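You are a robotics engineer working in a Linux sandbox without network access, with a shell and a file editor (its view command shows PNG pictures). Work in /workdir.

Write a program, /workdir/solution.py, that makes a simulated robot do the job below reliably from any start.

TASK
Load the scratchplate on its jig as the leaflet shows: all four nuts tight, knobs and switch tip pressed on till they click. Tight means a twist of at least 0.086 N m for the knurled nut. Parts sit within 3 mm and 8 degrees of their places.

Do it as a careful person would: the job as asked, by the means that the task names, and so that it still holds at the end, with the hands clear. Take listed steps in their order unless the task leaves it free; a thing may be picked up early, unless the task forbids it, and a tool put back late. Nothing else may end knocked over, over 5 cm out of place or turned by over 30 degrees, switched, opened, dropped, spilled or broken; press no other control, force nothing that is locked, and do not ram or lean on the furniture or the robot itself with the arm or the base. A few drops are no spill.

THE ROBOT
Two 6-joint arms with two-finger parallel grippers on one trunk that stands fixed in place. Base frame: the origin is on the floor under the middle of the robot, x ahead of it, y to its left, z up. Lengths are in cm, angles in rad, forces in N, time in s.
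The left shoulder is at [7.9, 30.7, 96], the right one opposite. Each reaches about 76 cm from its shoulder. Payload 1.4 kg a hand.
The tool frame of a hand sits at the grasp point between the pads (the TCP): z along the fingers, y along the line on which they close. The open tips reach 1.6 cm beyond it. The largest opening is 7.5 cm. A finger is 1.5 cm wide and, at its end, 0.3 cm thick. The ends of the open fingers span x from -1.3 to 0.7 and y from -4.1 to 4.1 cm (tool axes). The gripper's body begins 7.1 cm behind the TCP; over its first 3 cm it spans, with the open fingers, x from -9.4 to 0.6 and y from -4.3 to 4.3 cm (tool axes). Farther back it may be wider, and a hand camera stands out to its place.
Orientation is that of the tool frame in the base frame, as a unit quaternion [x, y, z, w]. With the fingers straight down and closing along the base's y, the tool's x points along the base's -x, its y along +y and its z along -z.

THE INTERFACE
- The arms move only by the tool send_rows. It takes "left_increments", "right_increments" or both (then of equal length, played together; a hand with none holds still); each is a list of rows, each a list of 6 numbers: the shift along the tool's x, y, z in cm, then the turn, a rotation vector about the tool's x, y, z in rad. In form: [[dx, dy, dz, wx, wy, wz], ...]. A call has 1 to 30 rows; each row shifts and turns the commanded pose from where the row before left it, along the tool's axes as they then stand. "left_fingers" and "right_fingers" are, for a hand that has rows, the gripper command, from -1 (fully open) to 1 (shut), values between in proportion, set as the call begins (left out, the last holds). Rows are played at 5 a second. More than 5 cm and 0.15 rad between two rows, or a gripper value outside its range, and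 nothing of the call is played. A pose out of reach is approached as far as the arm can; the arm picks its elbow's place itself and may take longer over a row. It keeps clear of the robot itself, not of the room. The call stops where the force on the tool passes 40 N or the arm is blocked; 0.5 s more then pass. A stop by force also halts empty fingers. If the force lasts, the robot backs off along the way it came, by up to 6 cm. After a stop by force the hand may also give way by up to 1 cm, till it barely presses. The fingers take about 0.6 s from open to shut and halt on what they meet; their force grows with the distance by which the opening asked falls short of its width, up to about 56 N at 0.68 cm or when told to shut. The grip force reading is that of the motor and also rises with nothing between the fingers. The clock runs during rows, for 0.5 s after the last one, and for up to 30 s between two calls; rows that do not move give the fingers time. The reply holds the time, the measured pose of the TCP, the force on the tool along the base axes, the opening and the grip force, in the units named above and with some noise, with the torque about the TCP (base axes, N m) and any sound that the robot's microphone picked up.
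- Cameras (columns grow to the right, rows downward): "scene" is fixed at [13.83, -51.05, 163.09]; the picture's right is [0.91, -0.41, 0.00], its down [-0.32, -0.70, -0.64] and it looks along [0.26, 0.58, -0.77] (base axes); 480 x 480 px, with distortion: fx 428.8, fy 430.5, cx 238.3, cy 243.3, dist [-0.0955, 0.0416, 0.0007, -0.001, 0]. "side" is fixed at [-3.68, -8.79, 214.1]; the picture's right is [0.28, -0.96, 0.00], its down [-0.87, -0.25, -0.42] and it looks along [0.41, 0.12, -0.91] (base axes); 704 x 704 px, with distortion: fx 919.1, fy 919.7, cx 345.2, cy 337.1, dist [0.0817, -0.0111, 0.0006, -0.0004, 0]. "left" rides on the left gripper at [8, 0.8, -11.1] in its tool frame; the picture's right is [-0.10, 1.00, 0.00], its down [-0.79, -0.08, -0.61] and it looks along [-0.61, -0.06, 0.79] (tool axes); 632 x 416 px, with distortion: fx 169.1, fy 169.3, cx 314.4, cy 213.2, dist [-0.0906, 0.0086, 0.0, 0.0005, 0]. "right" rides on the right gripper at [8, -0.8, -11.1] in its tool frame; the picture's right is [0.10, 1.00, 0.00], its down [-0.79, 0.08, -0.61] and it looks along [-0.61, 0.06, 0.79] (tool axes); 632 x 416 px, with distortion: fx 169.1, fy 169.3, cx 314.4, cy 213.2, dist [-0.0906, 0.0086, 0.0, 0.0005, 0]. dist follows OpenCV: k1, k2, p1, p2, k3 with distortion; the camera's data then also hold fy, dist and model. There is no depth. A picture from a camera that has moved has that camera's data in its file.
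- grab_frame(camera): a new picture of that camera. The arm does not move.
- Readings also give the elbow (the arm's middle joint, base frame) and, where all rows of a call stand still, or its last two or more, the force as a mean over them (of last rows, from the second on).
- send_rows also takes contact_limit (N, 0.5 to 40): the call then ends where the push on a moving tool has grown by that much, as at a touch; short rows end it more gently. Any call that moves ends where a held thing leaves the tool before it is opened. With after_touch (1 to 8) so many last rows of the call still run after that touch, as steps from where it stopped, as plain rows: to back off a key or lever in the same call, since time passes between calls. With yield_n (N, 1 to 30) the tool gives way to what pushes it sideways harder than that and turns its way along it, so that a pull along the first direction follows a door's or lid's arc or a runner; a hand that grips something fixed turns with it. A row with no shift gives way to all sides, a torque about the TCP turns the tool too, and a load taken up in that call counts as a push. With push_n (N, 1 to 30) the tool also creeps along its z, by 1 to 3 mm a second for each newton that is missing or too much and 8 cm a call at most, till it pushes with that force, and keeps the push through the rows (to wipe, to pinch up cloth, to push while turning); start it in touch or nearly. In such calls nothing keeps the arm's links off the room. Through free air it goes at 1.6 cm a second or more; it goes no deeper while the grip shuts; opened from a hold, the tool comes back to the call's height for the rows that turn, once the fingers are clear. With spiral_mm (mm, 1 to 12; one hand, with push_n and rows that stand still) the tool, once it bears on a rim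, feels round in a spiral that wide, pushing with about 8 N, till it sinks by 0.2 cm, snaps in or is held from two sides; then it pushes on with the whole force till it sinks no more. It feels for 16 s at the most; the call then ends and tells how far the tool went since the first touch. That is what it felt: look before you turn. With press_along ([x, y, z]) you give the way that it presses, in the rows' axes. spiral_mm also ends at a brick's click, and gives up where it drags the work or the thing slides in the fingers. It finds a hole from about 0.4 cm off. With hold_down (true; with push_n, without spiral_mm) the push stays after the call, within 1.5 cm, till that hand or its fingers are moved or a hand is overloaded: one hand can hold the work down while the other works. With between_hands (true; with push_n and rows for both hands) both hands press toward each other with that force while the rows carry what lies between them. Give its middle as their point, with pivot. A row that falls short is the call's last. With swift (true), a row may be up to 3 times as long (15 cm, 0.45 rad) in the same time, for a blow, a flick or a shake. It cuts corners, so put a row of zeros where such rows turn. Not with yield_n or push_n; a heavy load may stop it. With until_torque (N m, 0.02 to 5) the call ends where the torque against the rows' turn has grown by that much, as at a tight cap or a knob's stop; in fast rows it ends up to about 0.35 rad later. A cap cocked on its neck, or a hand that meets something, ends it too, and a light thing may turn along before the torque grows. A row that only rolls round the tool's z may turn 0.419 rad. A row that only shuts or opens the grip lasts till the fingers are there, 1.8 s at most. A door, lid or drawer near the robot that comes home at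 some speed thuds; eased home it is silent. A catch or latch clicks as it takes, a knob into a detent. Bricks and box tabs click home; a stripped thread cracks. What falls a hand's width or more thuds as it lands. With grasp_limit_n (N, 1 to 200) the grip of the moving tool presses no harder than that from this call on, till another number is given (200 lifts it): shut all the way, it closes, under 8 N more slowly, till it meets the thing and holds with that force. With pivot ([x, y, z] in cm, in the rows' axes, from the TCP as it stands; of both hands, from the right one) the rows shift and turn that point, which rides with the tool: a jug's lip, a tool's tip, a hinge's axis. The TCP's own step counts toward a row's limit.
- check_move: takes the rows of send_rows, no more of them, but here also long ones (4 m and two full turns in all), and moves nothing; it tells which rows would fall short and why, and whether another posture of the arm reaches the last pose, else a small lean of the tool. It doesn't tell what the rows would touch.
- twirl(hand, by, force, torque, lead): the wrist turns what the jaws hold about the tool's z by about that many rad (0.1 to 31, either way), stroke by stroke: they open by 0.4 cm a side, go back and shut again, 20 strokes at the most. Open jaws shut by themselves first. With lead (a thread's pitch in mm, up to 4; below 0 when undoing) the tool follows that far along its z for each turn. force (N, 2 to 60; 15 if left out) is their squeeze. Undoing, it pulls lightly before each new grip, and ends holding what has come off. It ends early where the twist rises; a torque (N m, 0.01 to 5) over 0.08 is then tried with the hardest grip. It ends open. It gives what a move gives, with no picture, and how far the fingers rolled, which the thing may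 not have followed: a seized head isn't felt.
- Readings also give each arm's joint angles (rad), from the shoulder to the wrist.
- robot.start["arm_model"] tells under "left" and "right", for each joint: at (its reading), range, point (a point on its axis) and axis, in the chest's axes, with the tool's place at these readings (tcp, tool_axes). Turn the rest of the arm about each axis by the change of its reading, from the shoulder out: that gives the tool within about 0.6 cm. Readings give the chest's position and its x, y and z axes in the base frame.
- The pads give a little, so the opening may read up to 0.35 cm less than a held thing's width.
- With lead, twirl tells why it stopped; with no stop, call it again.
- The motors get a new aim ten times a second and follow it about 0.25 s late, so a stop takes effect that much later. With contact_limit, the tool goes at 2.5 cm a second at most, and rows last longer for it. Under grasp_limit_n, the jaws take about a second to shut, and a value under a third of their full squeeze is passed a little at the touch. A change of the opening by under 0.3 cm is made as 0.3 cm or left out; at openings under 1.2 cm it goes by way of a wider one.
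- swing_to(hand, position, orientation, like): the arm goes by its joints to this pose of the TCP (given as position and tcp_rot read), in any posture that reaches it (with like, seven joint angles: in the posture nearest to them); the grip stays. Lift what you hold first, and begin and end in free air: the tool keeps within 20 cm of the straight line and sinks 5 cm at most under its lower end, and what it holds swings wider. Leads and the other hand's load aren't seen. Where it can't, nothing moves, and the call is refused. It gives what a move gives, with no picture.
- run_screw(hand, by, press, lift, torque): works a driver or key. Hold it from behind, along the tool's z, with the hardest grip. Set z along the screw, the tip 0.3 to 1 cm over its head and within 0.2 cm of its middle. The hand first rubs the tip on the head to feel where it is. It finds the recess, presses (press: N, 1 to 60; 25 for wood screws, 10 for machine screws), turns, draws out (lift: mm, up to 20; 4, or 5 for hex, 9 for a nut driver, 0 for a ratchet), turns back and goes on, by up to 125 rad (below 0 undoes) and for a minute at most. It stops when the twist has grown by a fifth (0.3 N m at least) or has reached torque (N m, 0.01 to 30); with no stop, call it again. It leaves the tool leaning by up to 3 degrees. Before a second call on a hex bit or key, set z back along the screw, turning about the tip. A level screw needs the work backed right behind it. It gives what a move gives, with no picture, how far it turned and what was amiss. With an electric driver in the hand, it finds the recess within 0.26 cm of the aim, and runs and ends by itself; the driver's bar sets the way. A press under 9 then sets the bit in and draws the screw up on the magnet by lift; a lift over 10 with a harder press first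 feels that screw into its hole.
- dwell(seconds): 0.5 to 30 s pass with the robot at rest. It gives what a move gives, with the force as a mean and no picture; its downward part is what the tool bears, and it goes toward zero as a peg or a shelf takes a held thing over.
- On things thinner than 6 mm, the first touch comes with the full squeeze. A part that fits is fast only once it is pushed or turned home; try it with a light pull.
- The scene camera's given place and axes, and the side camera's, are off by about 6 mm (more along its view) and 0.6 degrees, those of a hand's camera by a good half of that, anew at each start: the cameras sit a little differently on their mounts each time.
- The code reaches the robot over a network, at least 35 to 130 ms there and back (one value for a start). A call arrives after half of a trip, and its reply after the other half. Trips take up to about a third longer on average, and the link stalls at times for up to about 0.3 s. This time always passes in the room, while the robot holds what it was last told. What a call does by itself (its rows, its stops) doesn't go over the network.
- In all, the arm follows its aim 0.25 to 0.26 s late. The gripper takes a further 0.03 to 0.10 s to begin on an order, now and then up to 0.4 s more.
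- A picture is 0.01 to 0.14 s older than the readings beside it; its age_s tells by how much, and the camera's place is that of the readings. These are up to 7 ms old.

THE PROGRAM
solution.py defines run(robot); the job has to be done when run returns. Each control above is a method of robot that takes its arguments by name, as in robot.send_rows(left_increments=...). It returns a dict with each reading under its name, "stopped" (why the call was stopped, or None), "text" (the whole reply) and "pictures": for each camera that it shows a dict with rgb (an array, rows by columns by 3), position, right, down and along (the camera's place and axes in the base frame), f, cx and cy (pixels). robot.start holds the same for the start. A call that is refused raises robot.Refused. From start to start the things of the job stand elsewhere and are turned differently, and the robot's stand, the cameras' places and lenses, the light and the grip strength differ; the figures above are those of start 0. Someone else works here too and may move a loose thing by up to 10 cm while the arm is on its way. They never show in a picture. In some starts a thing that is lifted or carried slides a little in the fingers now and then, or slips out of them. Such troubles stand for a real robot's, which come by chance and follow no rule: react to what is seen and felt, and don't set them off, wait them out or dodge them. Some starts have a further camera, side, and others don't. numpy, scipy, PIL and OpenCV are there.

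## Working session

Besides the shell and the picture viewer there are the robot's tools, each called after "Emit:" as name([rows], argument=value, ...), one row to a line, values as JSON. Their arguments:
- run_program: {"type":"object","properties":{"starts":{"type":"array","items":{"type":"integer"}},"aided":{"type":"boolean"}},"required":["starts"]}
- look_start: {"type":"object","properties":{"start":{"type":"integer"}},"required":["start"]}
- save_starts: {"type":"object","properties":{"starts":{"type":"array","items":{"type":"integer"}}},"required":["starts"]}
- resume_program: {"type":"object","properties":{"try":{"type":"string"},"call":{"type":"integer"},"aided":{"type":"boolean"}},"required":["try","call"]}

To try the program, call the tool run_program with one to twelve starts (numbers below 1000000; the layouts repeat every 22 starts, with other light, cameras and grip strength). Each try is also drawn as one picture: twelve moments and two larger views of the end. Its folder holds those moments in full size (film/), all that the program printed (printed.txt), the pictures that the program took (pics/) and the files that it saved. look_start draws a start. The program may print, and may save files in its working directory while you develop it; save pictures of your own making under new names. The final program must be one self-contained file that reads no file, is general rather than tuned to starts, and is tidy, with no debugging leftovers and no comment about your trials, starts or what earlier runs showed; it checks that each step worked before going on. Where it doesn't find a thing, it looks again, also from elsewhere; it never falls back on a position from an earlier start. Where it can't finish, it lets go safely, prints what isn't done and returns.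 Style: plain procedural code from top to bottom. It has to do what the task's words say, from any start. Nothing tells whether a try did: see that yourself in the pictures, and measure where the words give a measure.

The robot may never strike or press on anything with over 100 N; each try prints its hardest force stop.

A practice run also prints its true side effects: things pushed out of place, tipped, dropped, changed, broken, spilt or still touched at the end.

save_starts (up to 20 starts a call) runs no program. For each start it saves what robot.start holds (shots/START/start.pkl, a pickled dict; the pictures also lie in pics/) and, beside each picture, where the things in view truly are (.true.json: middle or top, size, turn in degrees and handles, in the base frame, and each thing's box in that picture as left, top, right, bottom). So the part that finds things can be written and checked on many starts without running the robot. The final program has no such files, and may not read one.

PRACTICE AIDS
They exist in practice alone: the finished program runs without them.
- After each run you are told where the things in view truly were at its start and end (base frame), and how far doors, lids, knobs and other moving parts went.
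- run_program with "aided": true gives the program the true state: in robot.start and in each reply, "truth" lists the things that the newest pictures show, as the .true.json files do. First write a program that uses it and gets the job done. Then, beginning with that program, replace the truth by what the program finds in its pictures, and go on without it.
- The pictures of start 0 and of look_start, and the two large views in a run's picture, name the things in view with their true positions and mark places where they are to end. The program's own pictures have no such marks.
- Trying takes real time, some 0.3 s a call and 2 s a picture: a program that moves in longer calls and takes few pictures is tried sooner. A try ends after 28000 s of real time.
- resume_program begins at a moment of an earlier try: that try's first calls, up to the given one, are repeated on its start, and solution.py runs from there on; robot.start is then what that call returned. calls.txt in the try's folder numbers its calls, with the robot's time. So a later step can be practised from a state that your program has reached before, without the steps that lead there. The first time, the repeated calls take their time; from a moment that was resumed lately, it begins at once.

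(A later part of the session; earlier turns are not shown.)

```bash
cd /workdir && cat src/c_parts.py src/d_plan.py
```

```text
# ------------------------------------------------------------------- parts

def prism(outline, bottom, top, sharp=False):
    """An upright convex solid: its bounding planes and points along its edges."""
    rim = edge_points(outline, 0.0, 0.3)
    sides = np.roll(outline, -1, 0) - outline
    normals = np.c_[sides[:, 1], -sides[:, 0]] / np.linalg.norm(sides, axis=1, keepdims=True)
    planes = np.vstack([np.c_[normals, np.zeros(len(normals)), -(normals * outline).sum(1)],
                        [[0, 0, 1, -top], [0, 0, -1, bottom]]])
    return dict(outline=outline, bottom=bottom, top=top, rim=rim, planes=planes, sharp=sharp)


def stadium(length, width):
    return oblong(length, width, width / 2, count=6)


def rod(diameter, bottom, top):
    return prism(disc(diameter, count=max(12, int(diameter * 11))), bottom, top)


def box(length, width, bottom, top, middle=(0, 0)):
    return prism(oblong(length, width, 0, middle), bottom, top, True)


SHAPES = {
    "pickup": [prism(stadium(8.36, 2.42), 0, 0.12), prism(stadium(6.47, 1.26), 0.12, 1.7),
               prism(stadium(6.6, 1.39), 1.7, 1.85)],
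    "cap": [prism(stadium(6.98, 1.84), 0, 1.82)],
    "switch": [box(1.53, 1.76, 0, 2.53), rod(0.87, 2.53, 3.32), rod(0.38, 3.32, 4.93)],
    "pot": [rod(2.38, 0, 1.3), box(0.9, 1.58, 0, 1.1, (-1.44, 0)), rod(0.86, 1.3, 2.23), rod(0.59, 2.23, 3.63),
            *(box(0.38, 0.26, 0.25, 1.11, (-1.71, y)) for y in (-0.5, 0, 0.5))],
    "jack": [box(2.35, 1.85, 0, 2.18), rod(0.91, 2.18, 3.07)],
    "nut": [rod(1.52, 0, 0.38), rod(0.98, 0.37, 0.38)],
    "knob": [rod(1.9, 0, 1.43)],
    "tip": [rod(0.84, 0, 1.55)],
    "strip": [box(19.3, 2.8, 0, 0.3)],
    "peg": [rod(1.2, 0, 2.0)],
}


PLATE_OUTLINE = np.array([
    (6.95, 11.4), (6.4, 11.52), (5.7, 11.45), (5.25, 11.22), (4.45, 10.6), (2.95, 10.2), (1.75, 10.13), (-1.2, 10.13),
    (-2.3, 10.28), (-3.65, 10.68), (-4.5, 11.22), (-5.5, 12.12), (-6.2, 12.48), (-6.7, 12.56), (-7.35, 12.44),
    (-7.76, 12.2), (-8.03, 11.8), (-8.13, 11.2), (-7.72, 8.9), (-7.52, 6.5), (-7.52, -5.05), (-7.33, -7.0),
    (-6.9, -8.85), (-6.55, -9.9), (-5.85, -10.9), (-4.95, -11.58), (-4.0, -11.92), (-3.3, -11.98), (-2.2, -11.82),
    (-1.63, -11.52), (-1.2, -10.9), (-0.48, -8.45), (0.08, -7.24), (0.55, -6.9), (1.45, -6.58), (2.05, -6.48),
    (7.0, -6.37), (7.5, -6.18), (7.88, -5.77), (8.13, -4.5), (8.12, -0.7), (7.78, 9.45), (7.6, 10.75), (7.35, 11.12)])
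PLATE_HOLES = [stadium(7.1, 1.92) + slot for slot in SLOTS] + [disc(1.0, stud, 12) for stud in STUDS]
PLATE_THICKNESS = 0.2
SHAPES["plate"] = np.vstack([edge_points(PLATE_OUTLINE, PLATE_THICKNESS * 0.75, 0.6)]
                            + [edge_points(hole, PLATE_THICKNESS * 0.75, 0.35, -1) for hole in PLATE_HOLES])


PLATE_BODIES = [prism(piece[ConvexHull(piece).vertices], 0, PLATE_THICKNESS)
                for piece in (PLATE_OUTLINE[PLATE_OUTLINE[:, 1] > -7.3], PLATE_OUTLINE[19:33])]
JIG_BODY = prism(JIG_OUTLINE, 0, JIG_TOP)


def moved_planes(planes, pose):
    return planes @ inv(pose)


def hull_planes(points):
    return np.unique(ConvexHull(points).equations.round(5), axis=0)


def behind(points, eye, planes, margin=0.03):
    """Which points a convex solid hides from the eye."""
    start, end = points @ planes[:, :3].T + planes[:, 3] + margin, planes[:, :3] @ eye + planes[:, 3] + margin
    share = start / np.where(abs(start - end) < 1e-9, 1e-9, start - end)
    enter = np.where(start > 0, np.where(end > 0, 2, share), 0).max(1)
    leave = np.where((start <= 0) & (end > 0), share, 1).min(1)
    return enter < leave


def seen_edges(shape, eye):
    """Points, tangents and outward normals of a shape's edges that show from an eye, in its frame."""
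    rows = []
    for solid in shape:
        rim = solid["rim"]
        facing = ((eye - rim[:, 0]) * rim[:, 2]).sum(1) > 0
        for height, way in ((solid["top"], 1), (solid["bottom"], -1)):
            edge = rim[facing | (way * (eye[2] - height) > 0)].copy()
            edge[:, 0, 2] = height
            rows.append(edge)
        front = solid["planes"][:-2] @ np.append(eye, 1) > 0
        count = max(1, int((solid["top"] - solid["bottom"]) / 0.25))
        heights = solid["bottom"] + (np.arange(count) + 1) / (count + 1) * (solid["top"] - solid["bottom"])
        for k in np.flatnonzero((front != np.roll(front, 1)) | (front & solid["sharp"])):
            outward = solid["planes"][k, :3] + solid["planes"][:-2][k - 1, :3]
            rows.append([[[*solid["outline"][k], z], [0, 0, 1], outward] for z in heights])
    rows = np.vstack(rows)
    for solid in shape if len(shape) > 1 else ():
        rows = rows[~behind(rows[:, 0], eye, solid["planes"])]
    return rows


def hand_solids(view):
    """The hand's own solids in a view, as planes in the bench frame."""
    tool = view["pose"] @ inv(view["mount"])
    blocks = [on_finger(block, side, view["opening"]) for block in FINGER_BLOCKS for side in (1, -1)]
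    return [moved_planes(hull_planes(block), tool) for block in blocks + BODY_BLOCKS]


def shown_edges(view, shape, pose, others=()):
    """Edges of a shape at a bench pose that neither the hand nor other solids hide in a view."""
    eye = view["pose"][:3, 3]
    rows = shape if isinstance(shape, np.ndarray) else seen_edges(shape, apply(inv(pose), eye))
    points = apply(pose, rows[:, 0])
    if "solids" not in view:
        view["solids"] = hand_solids(view)
    keep = in_frame(view, pixels(view, points)) & (apply(inv(view["pose"]), points)[:, 2] > 1)
    for planes in view["solids"]:
        keep &= ~behind(points, eye, planes, -0.1)
    for planes in others:
        keep &= ~behind(points, eye, planes)
    return rows[keep]


def contrast(view):
    """The picture with its dark tones spread, and the local direction of its edges."""
    if "tones" not in view:
        view["tones"] = 110 * np.log(view["soft"] + 25)
        across, down = (cv2.Sobel(view["tones"], -1, *order) / 8 for order in ((1, 0), (0, 1)))
        grain = np.dstack([(across ** 2 - down ** 2).mean(2), 2 * (across * down).mean(2), (across ** 2 + down ** 2).mean(2)])
        grain = cv2.GaussianBlur(grain, (0, 0), 0.6)
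        view["grain"] = grain[..., :2] / (grain[..., 2:] + 16)
    return view["tones"], view["grain"]


def edge_agreement(view, spots, normals):
    """From -1 to 1 for each spot: how well an edge of the picture runs across the normal there."""
    grain = sample(contrast(view)[1], spots, cv2.INTER_LINEAR)
    return grain[..., 0] * (normals[:, 0] ** 2 - normals[:, 1] ** 2) + grain[..., 1] * 2 * normals[:, 0] * normals[:, 1]


def search_pose(views, shape, poses, others=()):
    """The best of many poses, all near the middle one, by the edges in the views."""
    middle, total, count = poses[len(poses) // 2], np.zeros(len(poses)), 0
    for view in views:
        rows = shown_edges(view, shape, middle, others)
        if len(rows) > 5:
            into = inv(view["pose"]) @ poses
            normals = edge_normals(view, into[len(poses) // 2], *rows.transpose(1, 0, 2))[1]
            spots = project(view, np.einsum("kij,nj->kni", into[:, :3, :3], rows[:, 0]) + into[:, None, :3, 3])
            total += edge_agreement(view, spots, normals).sum(1)
            count += len(rows)
    return poses[np.argmax(total)], total.max() / (count + 10)


def nearest_edges(view, spots, normals, span):
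    """The strongest change of colour along each normal: how far off it is, and its strength."""
    steps = np.arange(-span - 1, span + 1.01, 0.5)
    along = normals[:, ::-1] * [1, -1]
    line = spots[:, None] + steps[None, :, None] * normals[:, None]
    profile = sum(sample(contrast(view)[0], line + k * along[:, None]) for k in (-0.7, 0.7)) / 2
    change, steps = profile[:, 2:] - profile[:, :-2], steps[1:-1]
    strength = np.sqrt((change ** 2).mean(2))
    peaks = (strength[:, 1:-1] >= strength[:, :-2]) & (strength[:, 1:-1] >= strength[:, 2:])
    best = 1 + np.argmax(peaks * np.minimum(strength[:, 1:-1], 25) * np.exp(-(steps[1:-1] / span) ** 2), 1)
    before, peak, after = (strength[np.arange(len(best)), best + k] for k in (-1, 0, 1))
    offset = steps[best] + 0.5 * np.clip(0.5 * (before - after) / np.minimum(before - 2 * peak + after, -1e-6), -1, 1)
    rise = change[np.arange(len(best)), best].mean(1)
    return offset + PART_BLEED * np.tanh(rise / 20), np.where(peaks.any(1), peak, 0)


PART_BLEED = 0.33


def fit_pose(views, shape, pose, spread, others=(), frame=None, spans=(2.5, 2, 1.5, 1.5)):
    """Refine a shape's pose by its edges. spread: how far it may be off, along and about the frame's axes."""
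    frame = pose if frame is None else frame
    spread, offset = np.maximum(spread, 1e-4), np.zeros(6)

    def placed(six):
        return frame @ to_pose(six) @ inv(frame) @ pose

    for span in spans:
        found = []
        for view in views:
            rows = shown_edges(view, shape, placed(offset), others)
            if len(rows) > 5:
                spots, normals = edge_normals(view, inv(view["pose"]) @ placed(offset), *rows.transpose(1, 0, 2))
                away, strength = nearest_edges(view, spots, normals, span)
                found.append((view, rows[:, 0], spots + away[:, None] * normals, normals, strength))
        if not found:
            return pose, 0.0
        trust = np.concatenate([np.clip((strength - 2.5) / 8, 0, 1) for *_, strength in found])

        def misses(six):
            return np.concatenate([((pixels(view, apply(placed(six), points)) - seen) * normals).sum(1)
                                   for view, points, seen, normals, _ in found])

        for _ in range(2):
            miss, slope = jacobian(misses, offset)
            weight = 2 * trust / (1 + (miss / (span / 3.5)) ** 2)
            offset = offset - np.linalg.solve(slope.T @ (weight[:, None] * slope) + np.diag(spread ** -2),
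                                              slope.T @ (weight * miss) + offset / spread ** 2)
    return placed(offset), float((trust * (abs(miss) < 0.6)).sum() / (len(miss) + 5))


# ------------------------------------------------------------ finding them

def tints(view):
    """Lightness, redness and blueness of each pixel, as logarithms, against the green bench top."""
    if "tints" not in view:
        logs = np.log(view["soft"] + 6)
        values = np.dstack([logs.mean(2), logs[..., 0] - logs[..., 1], logs[..., 2] - logs[..., 1]])
        green = values[(view["hidden"] == 0) & (values[..., 1] + values[..., 2] < -0.2) & (values[..., 1] < -0.02)]
        view["tints"] = values - (np.median(green, 0) if len(green) > 500 else np.array([4.6, -0.15, -0.23])).astype(np.float32)
    return view["tints"]


COLOURS = {
    "green": ((0.0, 0.0, 0.0), (0.6, 0.06, 0.06)),
    "cream": ((0.65, 0.24, 0.02), (0.25, 0.06, 0.07)),
    "black": ((-0.9, 0.22, 0.12), (0.5, 0.07, 0.10)),
    "steel": ((0.3, 0.22, 0.08), (0.45, 0.06, 0.09)),
    "brass": ((-0.1, 0.43, -0.55), (0.5, 0.10, 0.25)),
    "shell": ((-0.4, 0.85, -0.28), (0.5, 0.22, 0.25)),
    "coil": ((-1.0, 0.72, -0.55), (0.5, 0.25, 0.35)),
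    "wood": ((0.25, 0.40, -0.25), (0.45, 0.06, 0.09)),
    "amber": ((0.0, 0.66, -0.75), (0.5, 0.14, 0.3)),
}


def likeness(values, colours):
    """From 0 to 1: how much tints look like the nearest of some colours."""
    return np.max([np.exp(-0.3 * (((values - mean) / spread) ** 2).sum(-1))
                   for mean, spread in np.float32([COLOURS[name] for name in colours.split()])], 0)


# What shows of each kind: colours, height, filled outline, holes in it, weight.
PATCHES = {
    "plate": [("shell", 1.4, PLATE_OUTLINE, PLATE_HOLES, 1.0)],
    "cap": [("cream", 1.8, stadium(7.0, 1.8), [], 1.0)],
    "pickup": [("black coil", 0.3, stadium(8.3, 2.3), [], 0.9), ("steel", 1.9, stadium(6.0, 0.6), [], 0.6)],
    "jack": [("black", 1.9, oblong(2.35, 1.85), [], 0.8), ("steel", 2.8, disc(0.9), [], 0.6)],
    "pot": [("steel", 1.3, disc(2.3), [], 0.8), ("brass", 3.1, disc(0.6), [], 0.5),
            ("brass coil", 1.1, oblong(0.7, 1.5, 0, (-1.55, 0)), [], 0.5)],
    "knob": [("black", 1.3, disc(1.9), [], 1.3)],
    "strip": [("wood brass", 0.3, oblong(19.3, 2.8), [], 1.3)],
    "nut": [("brass", 1.75, disc(1.5), [disc(0.8)], 1.3)],
    "switch": [("steel", 2.55, oblong(1.55, 1.75), [], 0.9), ("steel", 3.2, disc(0.8), [], 0.5)],
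    "tip": [("amber", 0.4, oblong(1.5, 0.7), [], 1.3)],
}
COUNTS = {"plate": 1, "cap": 3, "pickup": 3, "jack": 1, "pot": 2, "knob": 2, "strip": 1, "nut": 4, "switch": 1, "tip": 1}
PERIODS = {"plate": 2 * np.pi, "pot": 2 * np.pi, "tip": 2 * np.pi, "knob": 0.0, "nut": 0.0}
ROUND = ("knob", "nut", "tip")
REST_HEIGHTS = {"plate": 1.2, "nut": 1.32, "tip": 0.42}
CELL = 0.2
LYING = turn(1, np.pi / 2) @ shift(0, 0, -0.78)


def resting(kind, x, y, yaw):
    """Pose of a loose part as it lies about on the bench."""
    return flat(x, y, yaw, REST_HEIGHTS.get(kind, 0.0)) @ (LYING if kind == "tip" else np.eye(4))


def colour_layer(views, colours, height, xs, ys):
    """For a level grid: how much its points look like some colours, in the mean over the views."""
    grid = np.stack([*np.meshgrid(xs, ys, indexing="ij"), np.full((len(xs), len(ys)), height)], -1).astype(np.float32)
    total, weights = 0.0, 2e-5
    for view in views:
        points = apply(inv(view["pose"]), grid)
        spots = project(view, points)
        distance = np.linalg.norm(points, axis=-1)
        valid = (points[..., 2] > 1) & in_frame(view, spots, 2) & (sample(view["hidden"], spots, cv2.INTER_NEAREST) == 0)
        weight = valid * (view["pose"][2, 3] - height) / distance ** 3
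        total, weights = total + weight * sample(likeness(tints(view), colours), spots, cv2.INTER_LINEAR), weights + weight
    return (total / weights).astype(np.float32)


def stencil(outline, holes, yaw):
    """Weights that sum the inside of an outline and subtract a band round it."""
    half = int(np.linalg.norm(outline, axis=1).max() / CELL) + 5
    fine = np.zeros((8 * half + 4,) * 2, np.uint8)
    for shape, value in [(outline, 255)] + [(hole, 0) for hole in holes]:
        spots = (shape @ turn(2, yaw)[:2, :2].T / CELL + half) * 4 + 1.5
        cv2.fillPoly(fine, [np.round(spots[:, ::-1] * 16).astype(np.int32)], value, shift=4)
    band = cv2.dilate(fine, cv2.getStructuringElement(cv2.MORPH_ELLIPSE, (29, 29))) - cv2.dilate(fine, np.ones((5, 5)))
    inside, band = (cv2.resize(mask.astype(np.float32), None, fx=0.25, fy=0.25, interpolation=cv2.INTER_AREA)
                    for mask in (fine, band))
    return inside / inside.sum() - band / band.sum()


def candidates(views, kind, region, count):
    """The places in a region (x from, x to, y from, y to) whose colours look most like a kind."""
    large = kind in ("plate", "strip")
    margin = 14 if large else 5
    xs, ys = (np.arange(low - margin, high + margin, CELL) for low, high in (region[:2], region[2:]))
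    layers = [colour_layer(views, colours, height, xs, ys) for colours, height, *_ in PATCHES[kind]]
    yaws = np.arange(0, PERIODS.get(kind, np.pi) + 1e-3, rad(3 if large else 10))
< truncated lines 296-618 >
...)[margins] + 5 * (np.minimum(room, 0.4) - 0.4)
    return scores


# ------------------------------------------------------------------ travel

PARKING = {"left": (28, 30, 95), "right": (28, -38, 95)}


def outward(hand, point):
    """The heading from an arm's shoulder to a bench point."""
    way = np.asarray(point)[:2] - apply(inv(state["bench"]), [6, 30 * SIDE[hand], 96])[:2]
    return np.arctan2(way[1], way[0])


def easiest(hand, corner, heading=None):
    """The pose at a place that the arm takes most easily."""
    leans = np.arange(-0.5, 0.9, 0.1)
    poses = hand_pose(corner, outward(hand, corner) if heading is None else heading, leans)
    return poses[np.argmax(np.minimum(arm_room(hand, poses), 0.45) - 0.1 * abs(leans - 0.15))]


def held_probes(hand):
    part = state[hand]["held"]
    if part is None:
        return np.zeros((0, 3))
    return apply(part["grip"], np.vstack([edge_points(solid["outline"], height, 0.5)[:, 0] for solid in bodies(part["kind"])
                                          for height in (solid["bottom"], solid["top"])]))


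def by_joints(hand, start, end):
    """Bench poses between two, with all joints turning evenly."""
    first, last = inverse(hand, read_pose(hand, np.array([start, end])))[0]
    count = int(max(norm(corner_of(end) - corner_of(start)) / 2.6, norm(last - first) / 0.12)) + 2
    return list(true_pose(hand, forward(hand, np.linspace(first, last, count + 1)[1:-1])))


def crossings(hand, up, over):
    """Ways from one pose to another, as lists of poses between them, the plainest first."""
    yield []
    yield by_joints(hand, up, over)
    middle = (corner_of(up) + corner_of(over)) / 2
    for nearer, higher in ((0, 0), (0, 4), (8, 4), (16, 8)):
        via = easiest(hand, middle + apply(turn(2, outward(hand, middle)), (-nearer, 0, higher)))
        yield by_joints(hand, up, via) + [via] + by_joints(hand, via, over)


def travel(hand, goal, opening=None, settled=True):
    """Go straight up, across at a safe height and straight down to a pose."""
    arm = state[hand]
    start, maps, extra = arm["aim"], height_maps(arm["held"]), held_probes(hand)
    a, b = corner_of(start), corner_of(goal)
    width = max(reading(hand, "gripper_width"), opening or 0)
    floor = min(0.03, arm_room(hand, np.array([start, goal])).min() - 0.03)
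    for below, margins in ((0.7, 3), (0.3, 1)):
        for height in (0, 4, 5.5, 7, 8.5, 10, 12, 15, 19):
            up, over = raised(start, max(0, height - a[2])), raised(goal, max(0, height - b[2]))
            ends = np.array([up, over])
            if arm_room(hand, ends).min() < floor or clearance(raised(ends, -below), width, maps, extra).min() < margins:
                continue
            for via in crossings(hand, up, over):
                corners_on_way = [up] + via + [over]
                path = np.array(sum((between(p, q, 0.7) for p, q in zip(corners_on_way, corners_on_way[1:])), []))
                if arm_room(hand, path).min() > floor and clearance(raised(path, -below), width, maps, extra).min() >= margins:
                    poses = [up, up] * int(height > a[2]) + via + [over] + [over, goal] * int(height > b[2])
                    arm["parked"] = False
                    if settle(hand, *poses, within=0.15, opening=opening) if settled else move(hand, *poses, opening=opening):
                        return
                    raise Blocked("the arm was stopped on its way")
    raise Blocked("there is no free way")


def park(hand):
    """Put an arm up and out of the other one's way."""
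    if not state[hand]["parked"]:
        goal = true_pose(hand, hand_pose(PARKING[hand], 0, 0))
        halfway = (corner_of(state[hand]["aim"]) + corner_of(goal)) / 2
        if corner_of(state[hand]["aim"])[2] < 14:
            travel(hand, easiest(hand, [*halfway[:2], 15.0]), settled=False)
        move(hand, goal, step=4)
        state[hand]["parked"] = True


# ------------------------------------------------------------------- grips

PAD = np.array([(0.62, 0, 1.6), (-0.49, 0, 1.57), (-1.3, 0, 0.64), (-1.3, 0, -1.16), (0.64, 0, -1.16)])
ALONG, ACROSS, ANY_WAY = (0, np.pi), (-np.pi / 2, np.pi / 2), np.arange(24) * np.pi / 12

LEANS = (*np.arange(-0.6, 0.65, 0.1), *np.arange(0.7, 1.01, 0.05))
HANDY = (-18, -5)
OFF_MIDDLE = (0, -1.2, 1.2, -2.0, 2.0, -2.6, 2.6)

# Where each kind may be held: the place (x, y), the lowest point of the fingers, the height of the contact,
# the width, the headings, and how much worse it is than the best grip.
GRIPS = {
    "pickup": [(x, 0, 0.65, 1.55, 1.39, ALONG, 0.5 * abs(x)) for x in OFF_MIDDLE] + [(0, 0, 0.65, 1.55, 6.6, ACROSS, 1.5)],
    "cap": [(x, 0, 0.6, 1.3, 1.84, ALONG, 0.5 * abs(x)) for x in OFF_MIDDLE] + [(0, 0, 0.6, 1.3, 6.98, ACROSS, 2.0)],
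    "switch": [(0, 0, 1.75, 2.25, 1.76, ALONG, 0), (0, 0, 1.75, 2.25, 1.53, ACROSS, 0), (0, 0, 2.62, 3.0, 0.87, ANY_WAY, 1.2)],
    "jack": [(0, 0, 1.4, 1.9, 1.85, ALONG, 0), (0, 0, 1.4, 1.9, 2.35, ACROSS, 0), (0, 0, 2.28, 2.7, 0.91, ANY_WAY, 1.2)],
    "pot": [(0, 0, 0.55, 1.0, 2.38, np.add.outer(ALONG, (-0.4, -0.2, 0, 0.2, 0.4)).ravel(), 0),
            (0, 0, 1.42, 1.9, 0.86, ANY_WAY, 0.5)],
    "plate": [(0.4, 4.8, -0.3, 0.1, 3.68, (0,), 0.3), (0.4, -0.8, -0.3, 0.1, 3.68, (0,), 0)],
    "nut": [(0, 0, -0.2, 0.2, 1.52, ANY_WAY, 0), (0, 0, 0.04, 0.25, 1.52, ANY_WAY, 0.6)],
    "knob": [(0, 0, 0.35, 0.8, 1.9, ANY_WAY, 0)],
    "tip": [(0, 0, 0.5, 0.9, 0.84, ANY_WAY, 0)],
}


def pad_pose(lean, floor, contact):
    """Tool pose, heading along x, whose pads end at a floor and have their middle on the z axis at the contact."""
    pose = hand_pose((0, 0, 0), 0, lean)
    outline = apply(pose, PAD)
    pose, outline = raised(pose, floor - outline[:, 2].min()), outline + [0, 0, floor - outline[:, 2].min()]
    crossings = [p[0] + (q[0] - p[0]) * (contact - p[2]) / (q[2] - p[2])
                 for p, q in zip(outline, np.roll(outline, -1, 0)) if (p[2] - contact) * (q[2] - contact) < 0]
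    lowest = outline[outline[:, 2] < floor + (contact - floor) / 3, 0].mean()
    return shift(-(0.7 * np.mean(crossings) + 0.3 * lowest), 0, 0) @ pose


def grips(kind, tight):
    """Ways to hold a kind: tool poses in its frame, widths and merits. tight adds poorer ones for narrow places."""
    offsets = [(0, 0)] + [(-0.33, 0), (0.3, 0), (0, 0.35), (-0.33, 0.35)] * tight
    rows = [(flat(x, y, heading) @ shift(forth, 0, up) @ pad_pose(lean, floor, contact), width,
             -worse - 0.8 * abs(lean - 0.15) - 2 * (abs(forth) + up))
            for x, y, floor, contact, width, headings, worse in GRIPS[kind] for forth, up in offsets if up < contact - floor
            for lean in LEANS for heading in headings]
    return [np.array(column) for column in zip(*rows)]


def merits(hand, poses, openings, maps):
    scores = np.zeros(len(poses))
    for opening in np.unique(openings):
        scores[openings == opening] = merit(hand, poses[openings == opening], min(opening, FULL_OPENING), maps)
    return scores


def approaches(hand, pose, ways, maps, slants=()):
    """For each way to hold a part at a pose: the merit, the tool's pose and its opening when it comes down.

    The hand may also come at one of some slants, rolled and turned; the part then rights itself between the pads."""
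    tools, widths = pose @ ways[0], ways[1]
    options = [(0.0, tools, widths + 1.1), (-0.8, tools, widths + 0.6)]
    options += [(np.where(widths < 3, -2.0, -np.inf), tools @ shift(0, aside, 0), widths + 1.2) for aside in (-0.48, 0.48)]
    pads = shift(apply(tools, (0, 0, 1.3))) @ turn(2, np.arctan2(tools[:, 1, 1], tools[:, 0, 1]) - np.pi / 2)
    may_sink = np.clip(corner_of(tools)[:, 2] - pose[2, 3] - 0.05, 0, 0.4)
    for bank, skew in slants:
        for gap, worse in ((1.2, 0.8), (0.8, 2.0)):
            openings = widths + gap + 2 * abs(skew)
            lifts = shift(0, 0, np.maximum(openings / 2 * np.sin(abs(bank)) - may_sink, 0))
            options.append((np.where(widths < 3, -worse - 3 * abs(bank) - 4 * abs(skew), -np.inf),
                            lifts @ pads @ turn(2, skew) @ turn(0, bank) @ inv(pads) @ tools, openings))
    scores = np.array([bonus + merits(hand, poses, openings, maps) for bonus, poses, openings in options])
    best = np.argmax(scores, 0), np.arange(len(tools))
    poses, openings = (np.array([option[k] for option in options])[best] for k in (1, 2))
    return scores[best], inv(pose) @ poses, openings


def slants_for(kind, tight):
    """The rolls and turns of the hand that a kind puts up with."""
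    long = kind in ("pickup", "cap")
    banks = (-0.4, -0.22, 0, 0.22, 0.4) * long or (-0.52, -0.38, -0.22, 0.22, 0.38, 0.52) * (tight and kind not in ("plate", "nut"))
    return [(bank, skew) for bank in banks for skew in ((-0.4, -0.2, 0, 0.2, 0.4) if long and tight else (0,)) if bank or skew]


def twins(kind, pose):
    """The poses in which a kind looks the same."""
    return pose @ turn(2, np.arange(0, 2 * np.pi - 0.01, np.pi / 12 if kind in ROUND else PERIODS.get(kind, np.pi)))


def best_move(hand, start, targets, ways, maps):
    """The best way from some approaches to one of some targets; its merit is minus infinity if there is none."""
    scores, tools, openings = start
    usable = np.flatnonzero(np.isfinite(scores))
    best = dict(merit=-np.inf)
    for target in targets if len(usable) else ():
        total = (scores + ways[2])[usable] + merits(hand, target @ ways[0][usable], ways[1][usable] + 0.6, maps)
        if total.max() > best["merit"]:
            k = usable[np.argmax(total)]
            best = dict(merit=total.max(), hand=hand, approach=tools[k], opening=min(openings[k], FULL_OPENING),
                        grip=ways[0][k], width=ways[1][k], target=target)
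    return best


def free_spots(kind, maps, near):
    """Bare places on the bench where a kind can be set down, spread out and the nearest first."""
    size = max(np.linalg.norm(corners(solid)[:, :2], axis=1).max() for solid in bodies(kind))
    room = cv2.distanceTransform((state["bare"] & (maps[0] == 0)).astype(np.uint8), cv2.DIST_L2, 3) * MAP_CELL
    spots = np.stack(np.meshgrid(MAP_X[::5], MAP_Y[::5], indexing="ij"), -1)[room[::5, ::5] > size + 0.4]
    costs = np.linalg.norm(spots - near, axis=1) - 5 * np.minimum(room[cells(spots)] - size, 2.0)
    chosen = []
    for spot in spots[np.argsort(costs)]:
        if all(norm(spot - other) > 6 for other in chosen) and len(chosen) < 10:
            chosen.append(spot)
    return chosen


def stops(part, maps):
    """Groups of poses in which a part can be set down on its way, the likeliest group first."""
    kind = part["kind"]
    if kind == "plate":
        x, y = part["pose"][:2, 3]
        ways = [(dx, dy) for dx in np.arange(0, -10, -1.0) for dy in (0, 1, 2)]
        return [[resting(kind, x + dx, y + dy, yaw) for yaw in (0, -0.15, -0.3)]
                for dx, dy in sorted(ways, key=lambda way: way[0] ** 2 + 5 * way[1] ** 2)]
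    yaws = (0.0,) if kind in ROUND else np.arange(0, PERIODS.get(kind, np.pi) - 0.01, np.pi / 6)
    return [[flat(*spot, yaw) for yaw in yaws] for spot in free_spots(kind, maps, HANDY)]


def plan_move(part, target, tight=False):
    """The next move that brings a part to a target: straight there, or to a place where it can be taken anew."""
    kind, maps = part["kind"], height_maps(part)
    ways, targets = grips(kind, tight), twins(kind, target)
    starts = {hand: approaches(hand, part["pose"], ways, maps, slants_for(kind, tight)) for hand in SIDE}
    plan = dict(best_move("left", starts["left"], targets, ways, maps), final=True)
    for group in stops(part, maps) if plan["merit"] < -2.5 else ():
        for stop in group:
            firsts = [best_move(hand, starts[hand], twins(kind, stop), ways, maps) for hand in SIDE]
            first = max(firsts, key=lambda option: option["merit"] - 0.3 * (option.get("hand") == "right"))
            if first["merit"] - 1.0 > plan["merit"]:
                onward = max(best_move("left", approaches("left", stop, ways, maps), targets, ways, maps)["merit"], -9)
                total = min(first["merit"], onward) + 0.3 * max(first["merit"], onward) - 1.0
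                if total > plan["merit"]:
                    plan = dict(first, merit=total, final=False, onward=onward)
        if plan.get("onward", -9) > -1.6 and plan["merit"] > -8.0:
            break
    if plan["merit"] < -5 and not tight:
        return plan_move(part, target, True)
    if not np.isfinite(plan["merit"]):
        raise Trouble("no way was found to take the " + kind)
    return plan


def plan_righting(part):
    """The next move for a fallen part: nearly a quarter turn toward upright, or to a place where there is room for that."""
    kind, pose, maps = part["kind"], part["pose"], height_maps(part)
    body = corners(max(bodies(kind), key=lambda solid: ConvexHull(corners(solid)).volume))
    middle, top = apply(pose, body.mean(0)), pose[:3, 2] if pose[2, 2] > -0.8 else pose[:3, 1]
    lying = grounded(kind, turn(2, -np.arctan2(top[1], top[0])) @ shift(-middle) @ pose)
    standing = grounded(kind, turn(1, -1.3) @ lying, 0.05)
    contact, (length, width, _) = apply(lying, body.mean(0))[2], np.ptp(apply(lying, body), axis=0)
    rows = [(inv(lying) @ flat(x, 0, heading) @ pad_pose(lean, max(0.06, contact - 0.55), contact), size,
             -2 * x - 0.5 * abs(lean - 0.15) - 4 * max(0, -0.45 - lean) - (headings is ACROSS))
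            for headings, size, places in ((ALONG, width, (0, 0.2, 0.4)), (ACROSS, length, (0,))) if size < 7
            for x in places for heading in headings for lean in np.arange(-0.65, 0.9, 0.05)]
    ways, yaws = [np.array(column) for column in zip(*rows)], np.arange(12) * np.pi / 6
    turning = [ways[0], ways[1], np.where(ways[1] == width, ways[2], -np.inf)]

    def best(starts, targets, ways):
        return max((best_move(hand, starts[hand], targets, ways, maps) for hand in SIDE),
                   key=lambda option: option["merit"] - 0.7 * (option.get("hand") == "right"))

    spots = free_spots(kind, maps, HANDY)[:6]
    starts = {hand: approaches(hand, pose, ways, maps) for hand in SIDE}
    plan = best(starts, [flat(*spot, yaw) @ standing for spot in spots for yaw in yaws], turning)
    starts = {hand: approaches(hand, pose, ways, maps, [(0, -0.3), (0, 0.3)]) for hand in SIDE}
    for spot in spots:
        for stop in flat(*spot, yaws) @ lying if plan["merit"] < -3.5 else ():
            first = best(starts, [stop], ways)
            if first["merit"] - 1.5 > plan["merit"]:
                onward = best({hand: approaches(hand, stop, ways, maps) for hand in SIDE}, flat(*spot, yaws) @ standing, turning)
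                if min(first["merit"], onward["merit"]) - 1.5 > plan["merit"]:
                    plan = dict(first, merit=min(first["merit"], onward["merit"]) - 1.5)
    if not np.isfinite(plan["merit"]):
        raise Trouble("no way was found to stand the %s up" % kind)
    return dict(plan, final=False)
```

```bash
cd /workdir && sed -n 365,373p src/a_core.py; sed -n 1,56p src/b_see.py; sed -n 292,497p src/c_parts.py
```

```text
def begin(robot):
    state.clear()
    state.update(robot=robot, reply=robot.start, heard=[], bench=shift(0, 0, BENCH_HEIGHT), parts=[], wall=np.inf,
                 ground=0.0)
    for hand in SIDE:
        state[hand] = dict(errors=np.zeros(len(ERROR_SPREAD)), drift=np.eye(4), command=measured(hand), lead=np.zeros(6),
                           doubt=9.0, mount=CAMERA_MOUNT[hand], sights=[], finger_edges=[], hurried=False, held=None,
                           parked=False, practised=False)
        state[hand]["aim"] = where(hand)


# ---------------------------------------------------------------- pictures

EDGE_BLEED = 0.2


def project(view, points):
    """Pixels of points given in the camera's frame."""
    k1, k2, p1, p2 = view["dist"][:4]
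    depth = np.maximum(points[..., 2], 1e-3)
    x, y = points[..., 0] / depth, points[..., 1] / depth
    r2 = np.minimum(x * x + y * y, 12)
    gain = 1 + k1 * r2 + k2 * r2 * r2
    return np.stack([(x * gain + 2 * p1 * x * y + p2 * (r2 + 2 * x * x)) * view["f"] + view["cx"],
                     (y * gain + p1 * (r2 + 2 * y * y) + 2 * p2 * x * y) * view["fy"] + view["cy"]], -1)


def pixels(view, points):
    """Pixels of bench points."""
    return project(view, apply(inv(view["pose"]), points))


def in_frame(view, spots, border=4):
    height, width = view["rgb"].shape[:2]
    return ((spots[..., 0] > border) & (spots[..., 0] < width - 1 - border)
            & (spots[..., 1] > border) & (spots[..., 1] < height - 1 - border))


def sample(image, spots, method=cv2.INTER_CUBIC):
    grid = np.clip(spots, -1e4, 1e4).astype(np.float32).reshape(len(spots), -1, 2)
    values = cv2.remap(image, grid, None, method, borderMode=cv2.BORDER_REPLICATE)
    return values.reshape(spots.shape[:-1] + image.shape[2:])


def make_view(picture):
    view = {key: picture[key] for key in ("rgb", "f", "cx", "cy")}
    view["fy"] = picture.get("fy", picture["f"])
    view["dist"] = np.array(picture.get("dist", np.zeros(5)), float)
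    view["soft"] = cv2.GaussianBlur(picture["rgb"].astype(np.float32), (0, 0), 0.7)
    u, _, v = np.linalg.svd(np.array([picture["right"], picture["down"], picture["along"]]).T)
    view["given"] = shift(picture["position"])
    view["given"][:3, :3] = u @ v
    view["pose"] = inv(state["bench"]) @ view["given"]
    view["hidden"] = np.zeros(picture["rgb"].shape[:2], np.uint8)
    return view


def find_edges(image, spots, normals, span):
    """The steepest fall of brightness along each normal: its place and its steepness."""
    steps = np.arange(-span - 1, span + 1.01, 0.5)
    profile = sample(image, spots[:, None] + steps[None, :, None] * normals[:, None])
    fall, steps = profile[:, :-2] - profile[:, 2:], steps[1:-1]
    best = np.clip(np.argmax(fall * np.exp(-0.3 * (steps / span) ** 2), 1), 1, len(steps) - 2)
    before, peak, after = (fall[np.arange(len(best)), best + k] for k in (-1, 0, 1))
    offset = steps[best] + 0.5 * np.clip(0.5 * (before - after) / np.minimum(before - 2 * peak + after, -1e-6), -1, 1)
    margin = 14 if large else 5
    xs, ys = (np.arange(low - margin, high + margin, CELL) for low, high in (region[:2], region[2:]))
    layers = [colour_layer(views, colours, height, xs, ys) for colours, height, *_ in PATCHES[kind]]
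    yaws = np.arange(0, PERIODS.get(kind, np.pi) + 1e-3, rad(3 if large else 10))
    best, best_yaw = np.full(layers[0].shape, -9.0), np.zeros(layers[0].shape)
    for yaw in yaws:
        scores = sum(weight * cv2.filter2D(layer, -1, stencil(outline, holes, yaw))
                     for layer, (_, _, outline, holes, weight) in zip(layers, PATCHES[kind]))
        best_yaw[scores > best] = yaw
        best = np.maximum(best, scores)
    edge = int(margin / CELL)
    best[:edge], best[-edge:], best[:, :edge], best[:, -edge:] = -9, -9, -9, -9
    found = []
    for _ in range(count):
        i, j = np.unravel_index(np.argmax(best), best.shape)
        found.append((float(best[i, j]), xs[i], ys[j], best_yaw[i, j]))
        best[max(0, i - 7):i + 8, max(0, j - 7):j + 8] = -9
    return found


def corners(solid):
    return np.vstack([np.c_[solid["outline"], np.full(len(solid["outline"]), z)] for z in (solid["bottom"], solid["top"])])


def bodies(kind):
    return PLATE_BODIES if kind == "plate" else SHAPES[kind]


def points_of(kind, pose):
    return apply(pose, np.vstack([corners(solid) for solid in bodies(kind)]))


def grounded(kind, pose, height=0.0):
    """The pose moved up or down till its lowest point is at a height."""
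    return shift(0, 0, height - points_of(kind, pose)[:, 2].min()) @ pose


def upright(part):
    return part["pose"][2, 2] > 0.8


def solids(parts, but=None):
    """The parts' convex solids as planes in the bench frame."""
    return [moved_planes(solid["planes"], part["pose"]) for part in parts if part is not but
            for solid in bodies(part["kind"])]


def carry(hand, tool):
    """Move the held part along with the tool."""
    part = state[hand]["held"]
    if part:
        part["pose"] = tool @ part["grip"]


def nearest_views(views, pose, count):
    """The views that show a place best."""
    def worth(view):
        point = apply(inv(view["pose"]), pose[:3, 3] + [0, 0, 1])
        spot = project(view, point)[None]
        clear = point[2] > 1 and in_frame(view, spot, 10)[0] and not sample(view["hidden"], spot, cv2.INTER_NEAREST)[0]
        return clear * view["pose"][2, 3] / norm(point) ** 3
    return [view for view in sorted(views, key=worth, reverse=True)[:count] if worth(view) > 0]


def nudges(pose, reach_by, count, yaws=(0.0,)):
    """Poses on a level grid round one, turned about the upright; the given one is in the middle."""
    steps = np.linspace(-reach_by, reach_by, count)
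    x, y, yaw = (grid.ravel() for grid in np.meshgrid(steps, steps, yaws, indexing="ij"))
    return flat(pose[0, 3] + x, pose[1, 3] + y, yaw) @ shift(-pose[0, 3], -pose[1, 3]) @ pose


def colour_match(views, kind, pose):
    """From 0 to 1: how well the views show a kind's colours at a pose."""
    base = pose @ inv(resting(kind, 0, 0, 0))
    matches, weights = [], []
    for colours, height, outline, holes, weight in PATCHES[kind]:
        middle = outline.mean(0)
        inner = middle + (edge_points(outline, height, 0.4)[:, 0, :2] - middle) * (0.85 if holes else 0.6)
        points = apply(base, np.c_[inner, np.full(len(inner), height)])
        values = []
        for view in views:
            spots = pixels(view, points)
            clear = in_frame(view, spots) & (sample(view["hidden"], spots, cv2.INTER_NEAREST) == 0)
            values += list(likeness(sample(tints(view), spots, cv2.INTER_LINEAR), colours)[clear])
        matches.append(np.mean(values) if values else 0.0)
        weights.append(weight)
    return float(np.average(matches, weights=weights))


LEVEL = np.array([0.2, 0.2, 0.0, 0.0, 0.0, 0.06])


def amber_blot(view, point):
    """The tip's blot near a point: the eye, the ray to its middle, and its long axis. None if there is none."""
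    eye = view["pose"][:3, 3]
    across = np.linalg.svd((point - eye)[None])[2][1:]
    grid = np.stack(np.meshgrid(*[np.arange(-2.6, 2.6, 0.05)] * 2), -1)
    _, redness, blueness = np.moveaxis(sample(tints(view), pixels(view, point + grid @ across), cv2.INTER_LINEAR), -1, 0)
    count, labels = cv2.connectedComponents(((redness > 0.36) & (blueness < -0.42)).astype(np.uint8))
    blots = [blot for blot in (grid[labels == k] for k in range(1, count)) if 220 < len(blot) < 950]
    if not blots:
        return None
    blot = min(blots, key=lambda blot: norm(blot.mean(0)))
    ray, (spreads, axes) = point + blot.mean(0) @ across - eye, np.linalg.eigh(np.cov(blot.T))
    return eye, ray / norm(ray), axes[:, 1] @ across * (1 - spreads[0] / spreads[1])


def fit_tip(views, pose):
    """The tip's pose near a guess, standing or lying, and how far its blots are from that in the worst view."""
    middle = apply(pose, (0, 0, 0.78))
    blots = [amber_blot(view, middle) for view in views]
    if any(blot is None for blot in blots):
        return pose, np.inf
    eyes, rays, axes = (np.array(column) for column in zip(*blots))
    across, normals = np.eye(3) - rays[:, :, None] * rays[:, None], np.cross(rays, axes)
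    way = np.linalg.eigh(normals[:, :2].T @ normals[:, :2])[1][:, 0]
    way = way * np.copysign(1, way @ pose[:2, 2])
    fits = []
    for height, stance in ((0.78, turn(1, np.pi * (pose[2, 2] < -0.8)) @ shift(0, 0, -0.78)), (0.42, LYING)):
        z = support(middle) + height
        x, y = np.linalg.solve(across.sum(0)[:2, :2], np.einsum("nij,nj->i", across, eyes - [0, 0, z])[:2])
        found = flat(x, y, np.arctan2(way[1], way[0]), z) @ stance
        misses = np.linalg.norm(np.einsum("nij,nj->ni", across, eyes - [x, y, z]), axis=1)
        fits.append((found, float(np.hypot(misses, 0.7 * normals @ found[:3, 2]).max())))
    return min(fits, key=lambda fit: fit[1])


def end_darkness(view, pose):
    """How much darker than its side the tip's end toward the camera is, and which end that is (1 is the top)."""
    end = np.sign(apply(inv(pose), view["pose"][:3, 3])[2] - 0.78)
    face = [(x, y, 0.78 + 0.72 * end) for x in (-0.1, 0, 0.1) for y in (-0.1, 0, 0.1)]
    side = [(-0.3, y, z) for y in (-0.1, 0.1) for z in (0.5, 0.8, 1.1)]
    face, side = (sample(view["soft"], pixels(view, apply(pose, points)))[:, 0].mean() + 6 for points in (face, side))
    return float(np.log(side / face)), end


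def pin_down(views, kind, pose, reach_by=0.4, others=(), any_yaw=False):
    """Best pose of a resting part near a guess, and how well its edges and its colours fit."""
    period = PERIODS.get(kind, np.pi)
    yaws = np.linspace(-0.12, 0.12, 7) * (0.4 if kind in ("plate", "strip") else 1) if period else (0.0,)
    about = shift(pose[:3, 3])
    fits = []
    for yaw in np.arange(0, period - 0.01, np.pi if kind == "tip" else np.pi / 12) if any_yaw and period else (0.0,):
        guess = about @ turn(2, yaw) @ inv(about) @ pose
        found, edges = search_pose(views, SHAPES[kind], nudges(guess, reach_by, 2 * int(reach_by / 0.1) + 1, yaws), others)
        fits.append((edges + 0.6 * colour_match(views, kind, found), edges, found))
    _, edges, found = max(fits, key=lambda fit: fit[0])
    if kind == "pot":
        found, edges = max((search_pose(views, SHAPES[kind], nudges(found @ turn(2, yaw), 0.12, 5), others)
                            for yaw in np.linspace(-0.28, 0.28, 15)), key=lambda fit: fit[1])
    found, _ = fit_pose(views, SHAPES[kind], found, LEVEL * [1, 1, 1, 1, 1, period > 0], others, shift(found[:3, 3]))
    return found, edges, colour_match(views, kind, found)


def fit_plate(views, pose, pivot):
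    """The plate's pose near a guess, from which it may have slid and tipped about a frame, and how well its edges fit."""
    shape, others = SHAPES["plate"], solids([part for part in state["parts"] if part["kind"] != "plate"])

    def refined(guess):
        for spans in ((4, 3), (2, 1.5, 1.5)):
            guess, fit = fit_pose(views, shape, guess, np.array([0.3, 0.3, 0.4, 0.05, 0.05, 0.03]), others, None, spans)
        return guess, fit

    best = refined(pose)
    if best[1] < 0.55:
        x, y, z = (grid.ravel() for grid in np.meshgrid(np.linspace(-1.4, 1.4, 15), (-0.2, 0, 0.2), np.linspace(-1.4, 1.4, 15)))
        guesses = [search_pose(views, shape, pivot @ shift(x, y, z) @ turn(1, pitch) @ turn(0, roll) @ inv(pivot) @ pose, others)
                   for pitch in np.linspace(-0.54, 0.54, 37) for roll in ((-0.05, 0, 0.05) if abs(pitch) < 0.25 else (0,))]
        fits = [refined(guess) for guess, _ in sorted(guesses, key=lambda guess: -guess[1])[:6]]
        best = max(fits + [best], key=lambda fit: fit[1])
    return best


def overlap(kind, pose, part):
    """Whether a kind at a pose would stand where another part is."""
    points = apply(inv(part["pose"]) @ pose, [corners(solid).mean(0) for solid in bodies(kind)])
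    return any((points @ solid["planes"][:-2, :3].T + solid["planes"][:-2, 3]).max(1).min() < 0.3
               for solid in bodies(part["kind"]))


def along_strip(views, strip):
    """The places on the strip whose edges look most like a nut."""
    found = []
    for x in np.arange(-9.0, 9.1, 0.6):
        guess = resting("nut", *apply(strip["pose"], [x, 0, 0])[:2], 0.0)
        pose, edges = search_pose(nearest_views(views, guess, 5), SHAPES["nut"], nudges(guess, 0.3, 7))
        found.append((edges, pose[0, 3], pose[1, 3], 0.0))
    return sorted(found, reverse=True)


def identify(views, kind, known, region):
    """Likely loose parts of a kind that are not among the known ones, with their scores, the best first."""
    strips = [part for part in known if part["kind"] == "strip"]
    if kind == "nut":
        guesses = sum((along_strip(views, strip) for strip in strips), [])
        known = [part for part in known if part["kind"] != "strip"]
    else:
        guesses = candidates(views, kind, region, COUNTS[kind] + 5)
    found = []
    for score, x, y, yaw in guesses:
        pose = resting(kind, x, y, yaw)
        if score > 0.15 and not any(overlap(kind, pose, part) for part in known + [one for _, one in found]):
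            near = nearest_views(views, pose, 5)
            pose, edges, match = pin_down(near, kind, pose, 0.4, [JIG_BODY["planes"]], kind in ("pot", "jack", "switch", "tip"))
            found.append((score + edges + match, dict(kind=kind, pose=pose, placed=False, views=[], marks=(score, edges, match))))
    return sorted(found, key=lambda one: -one[0])
```

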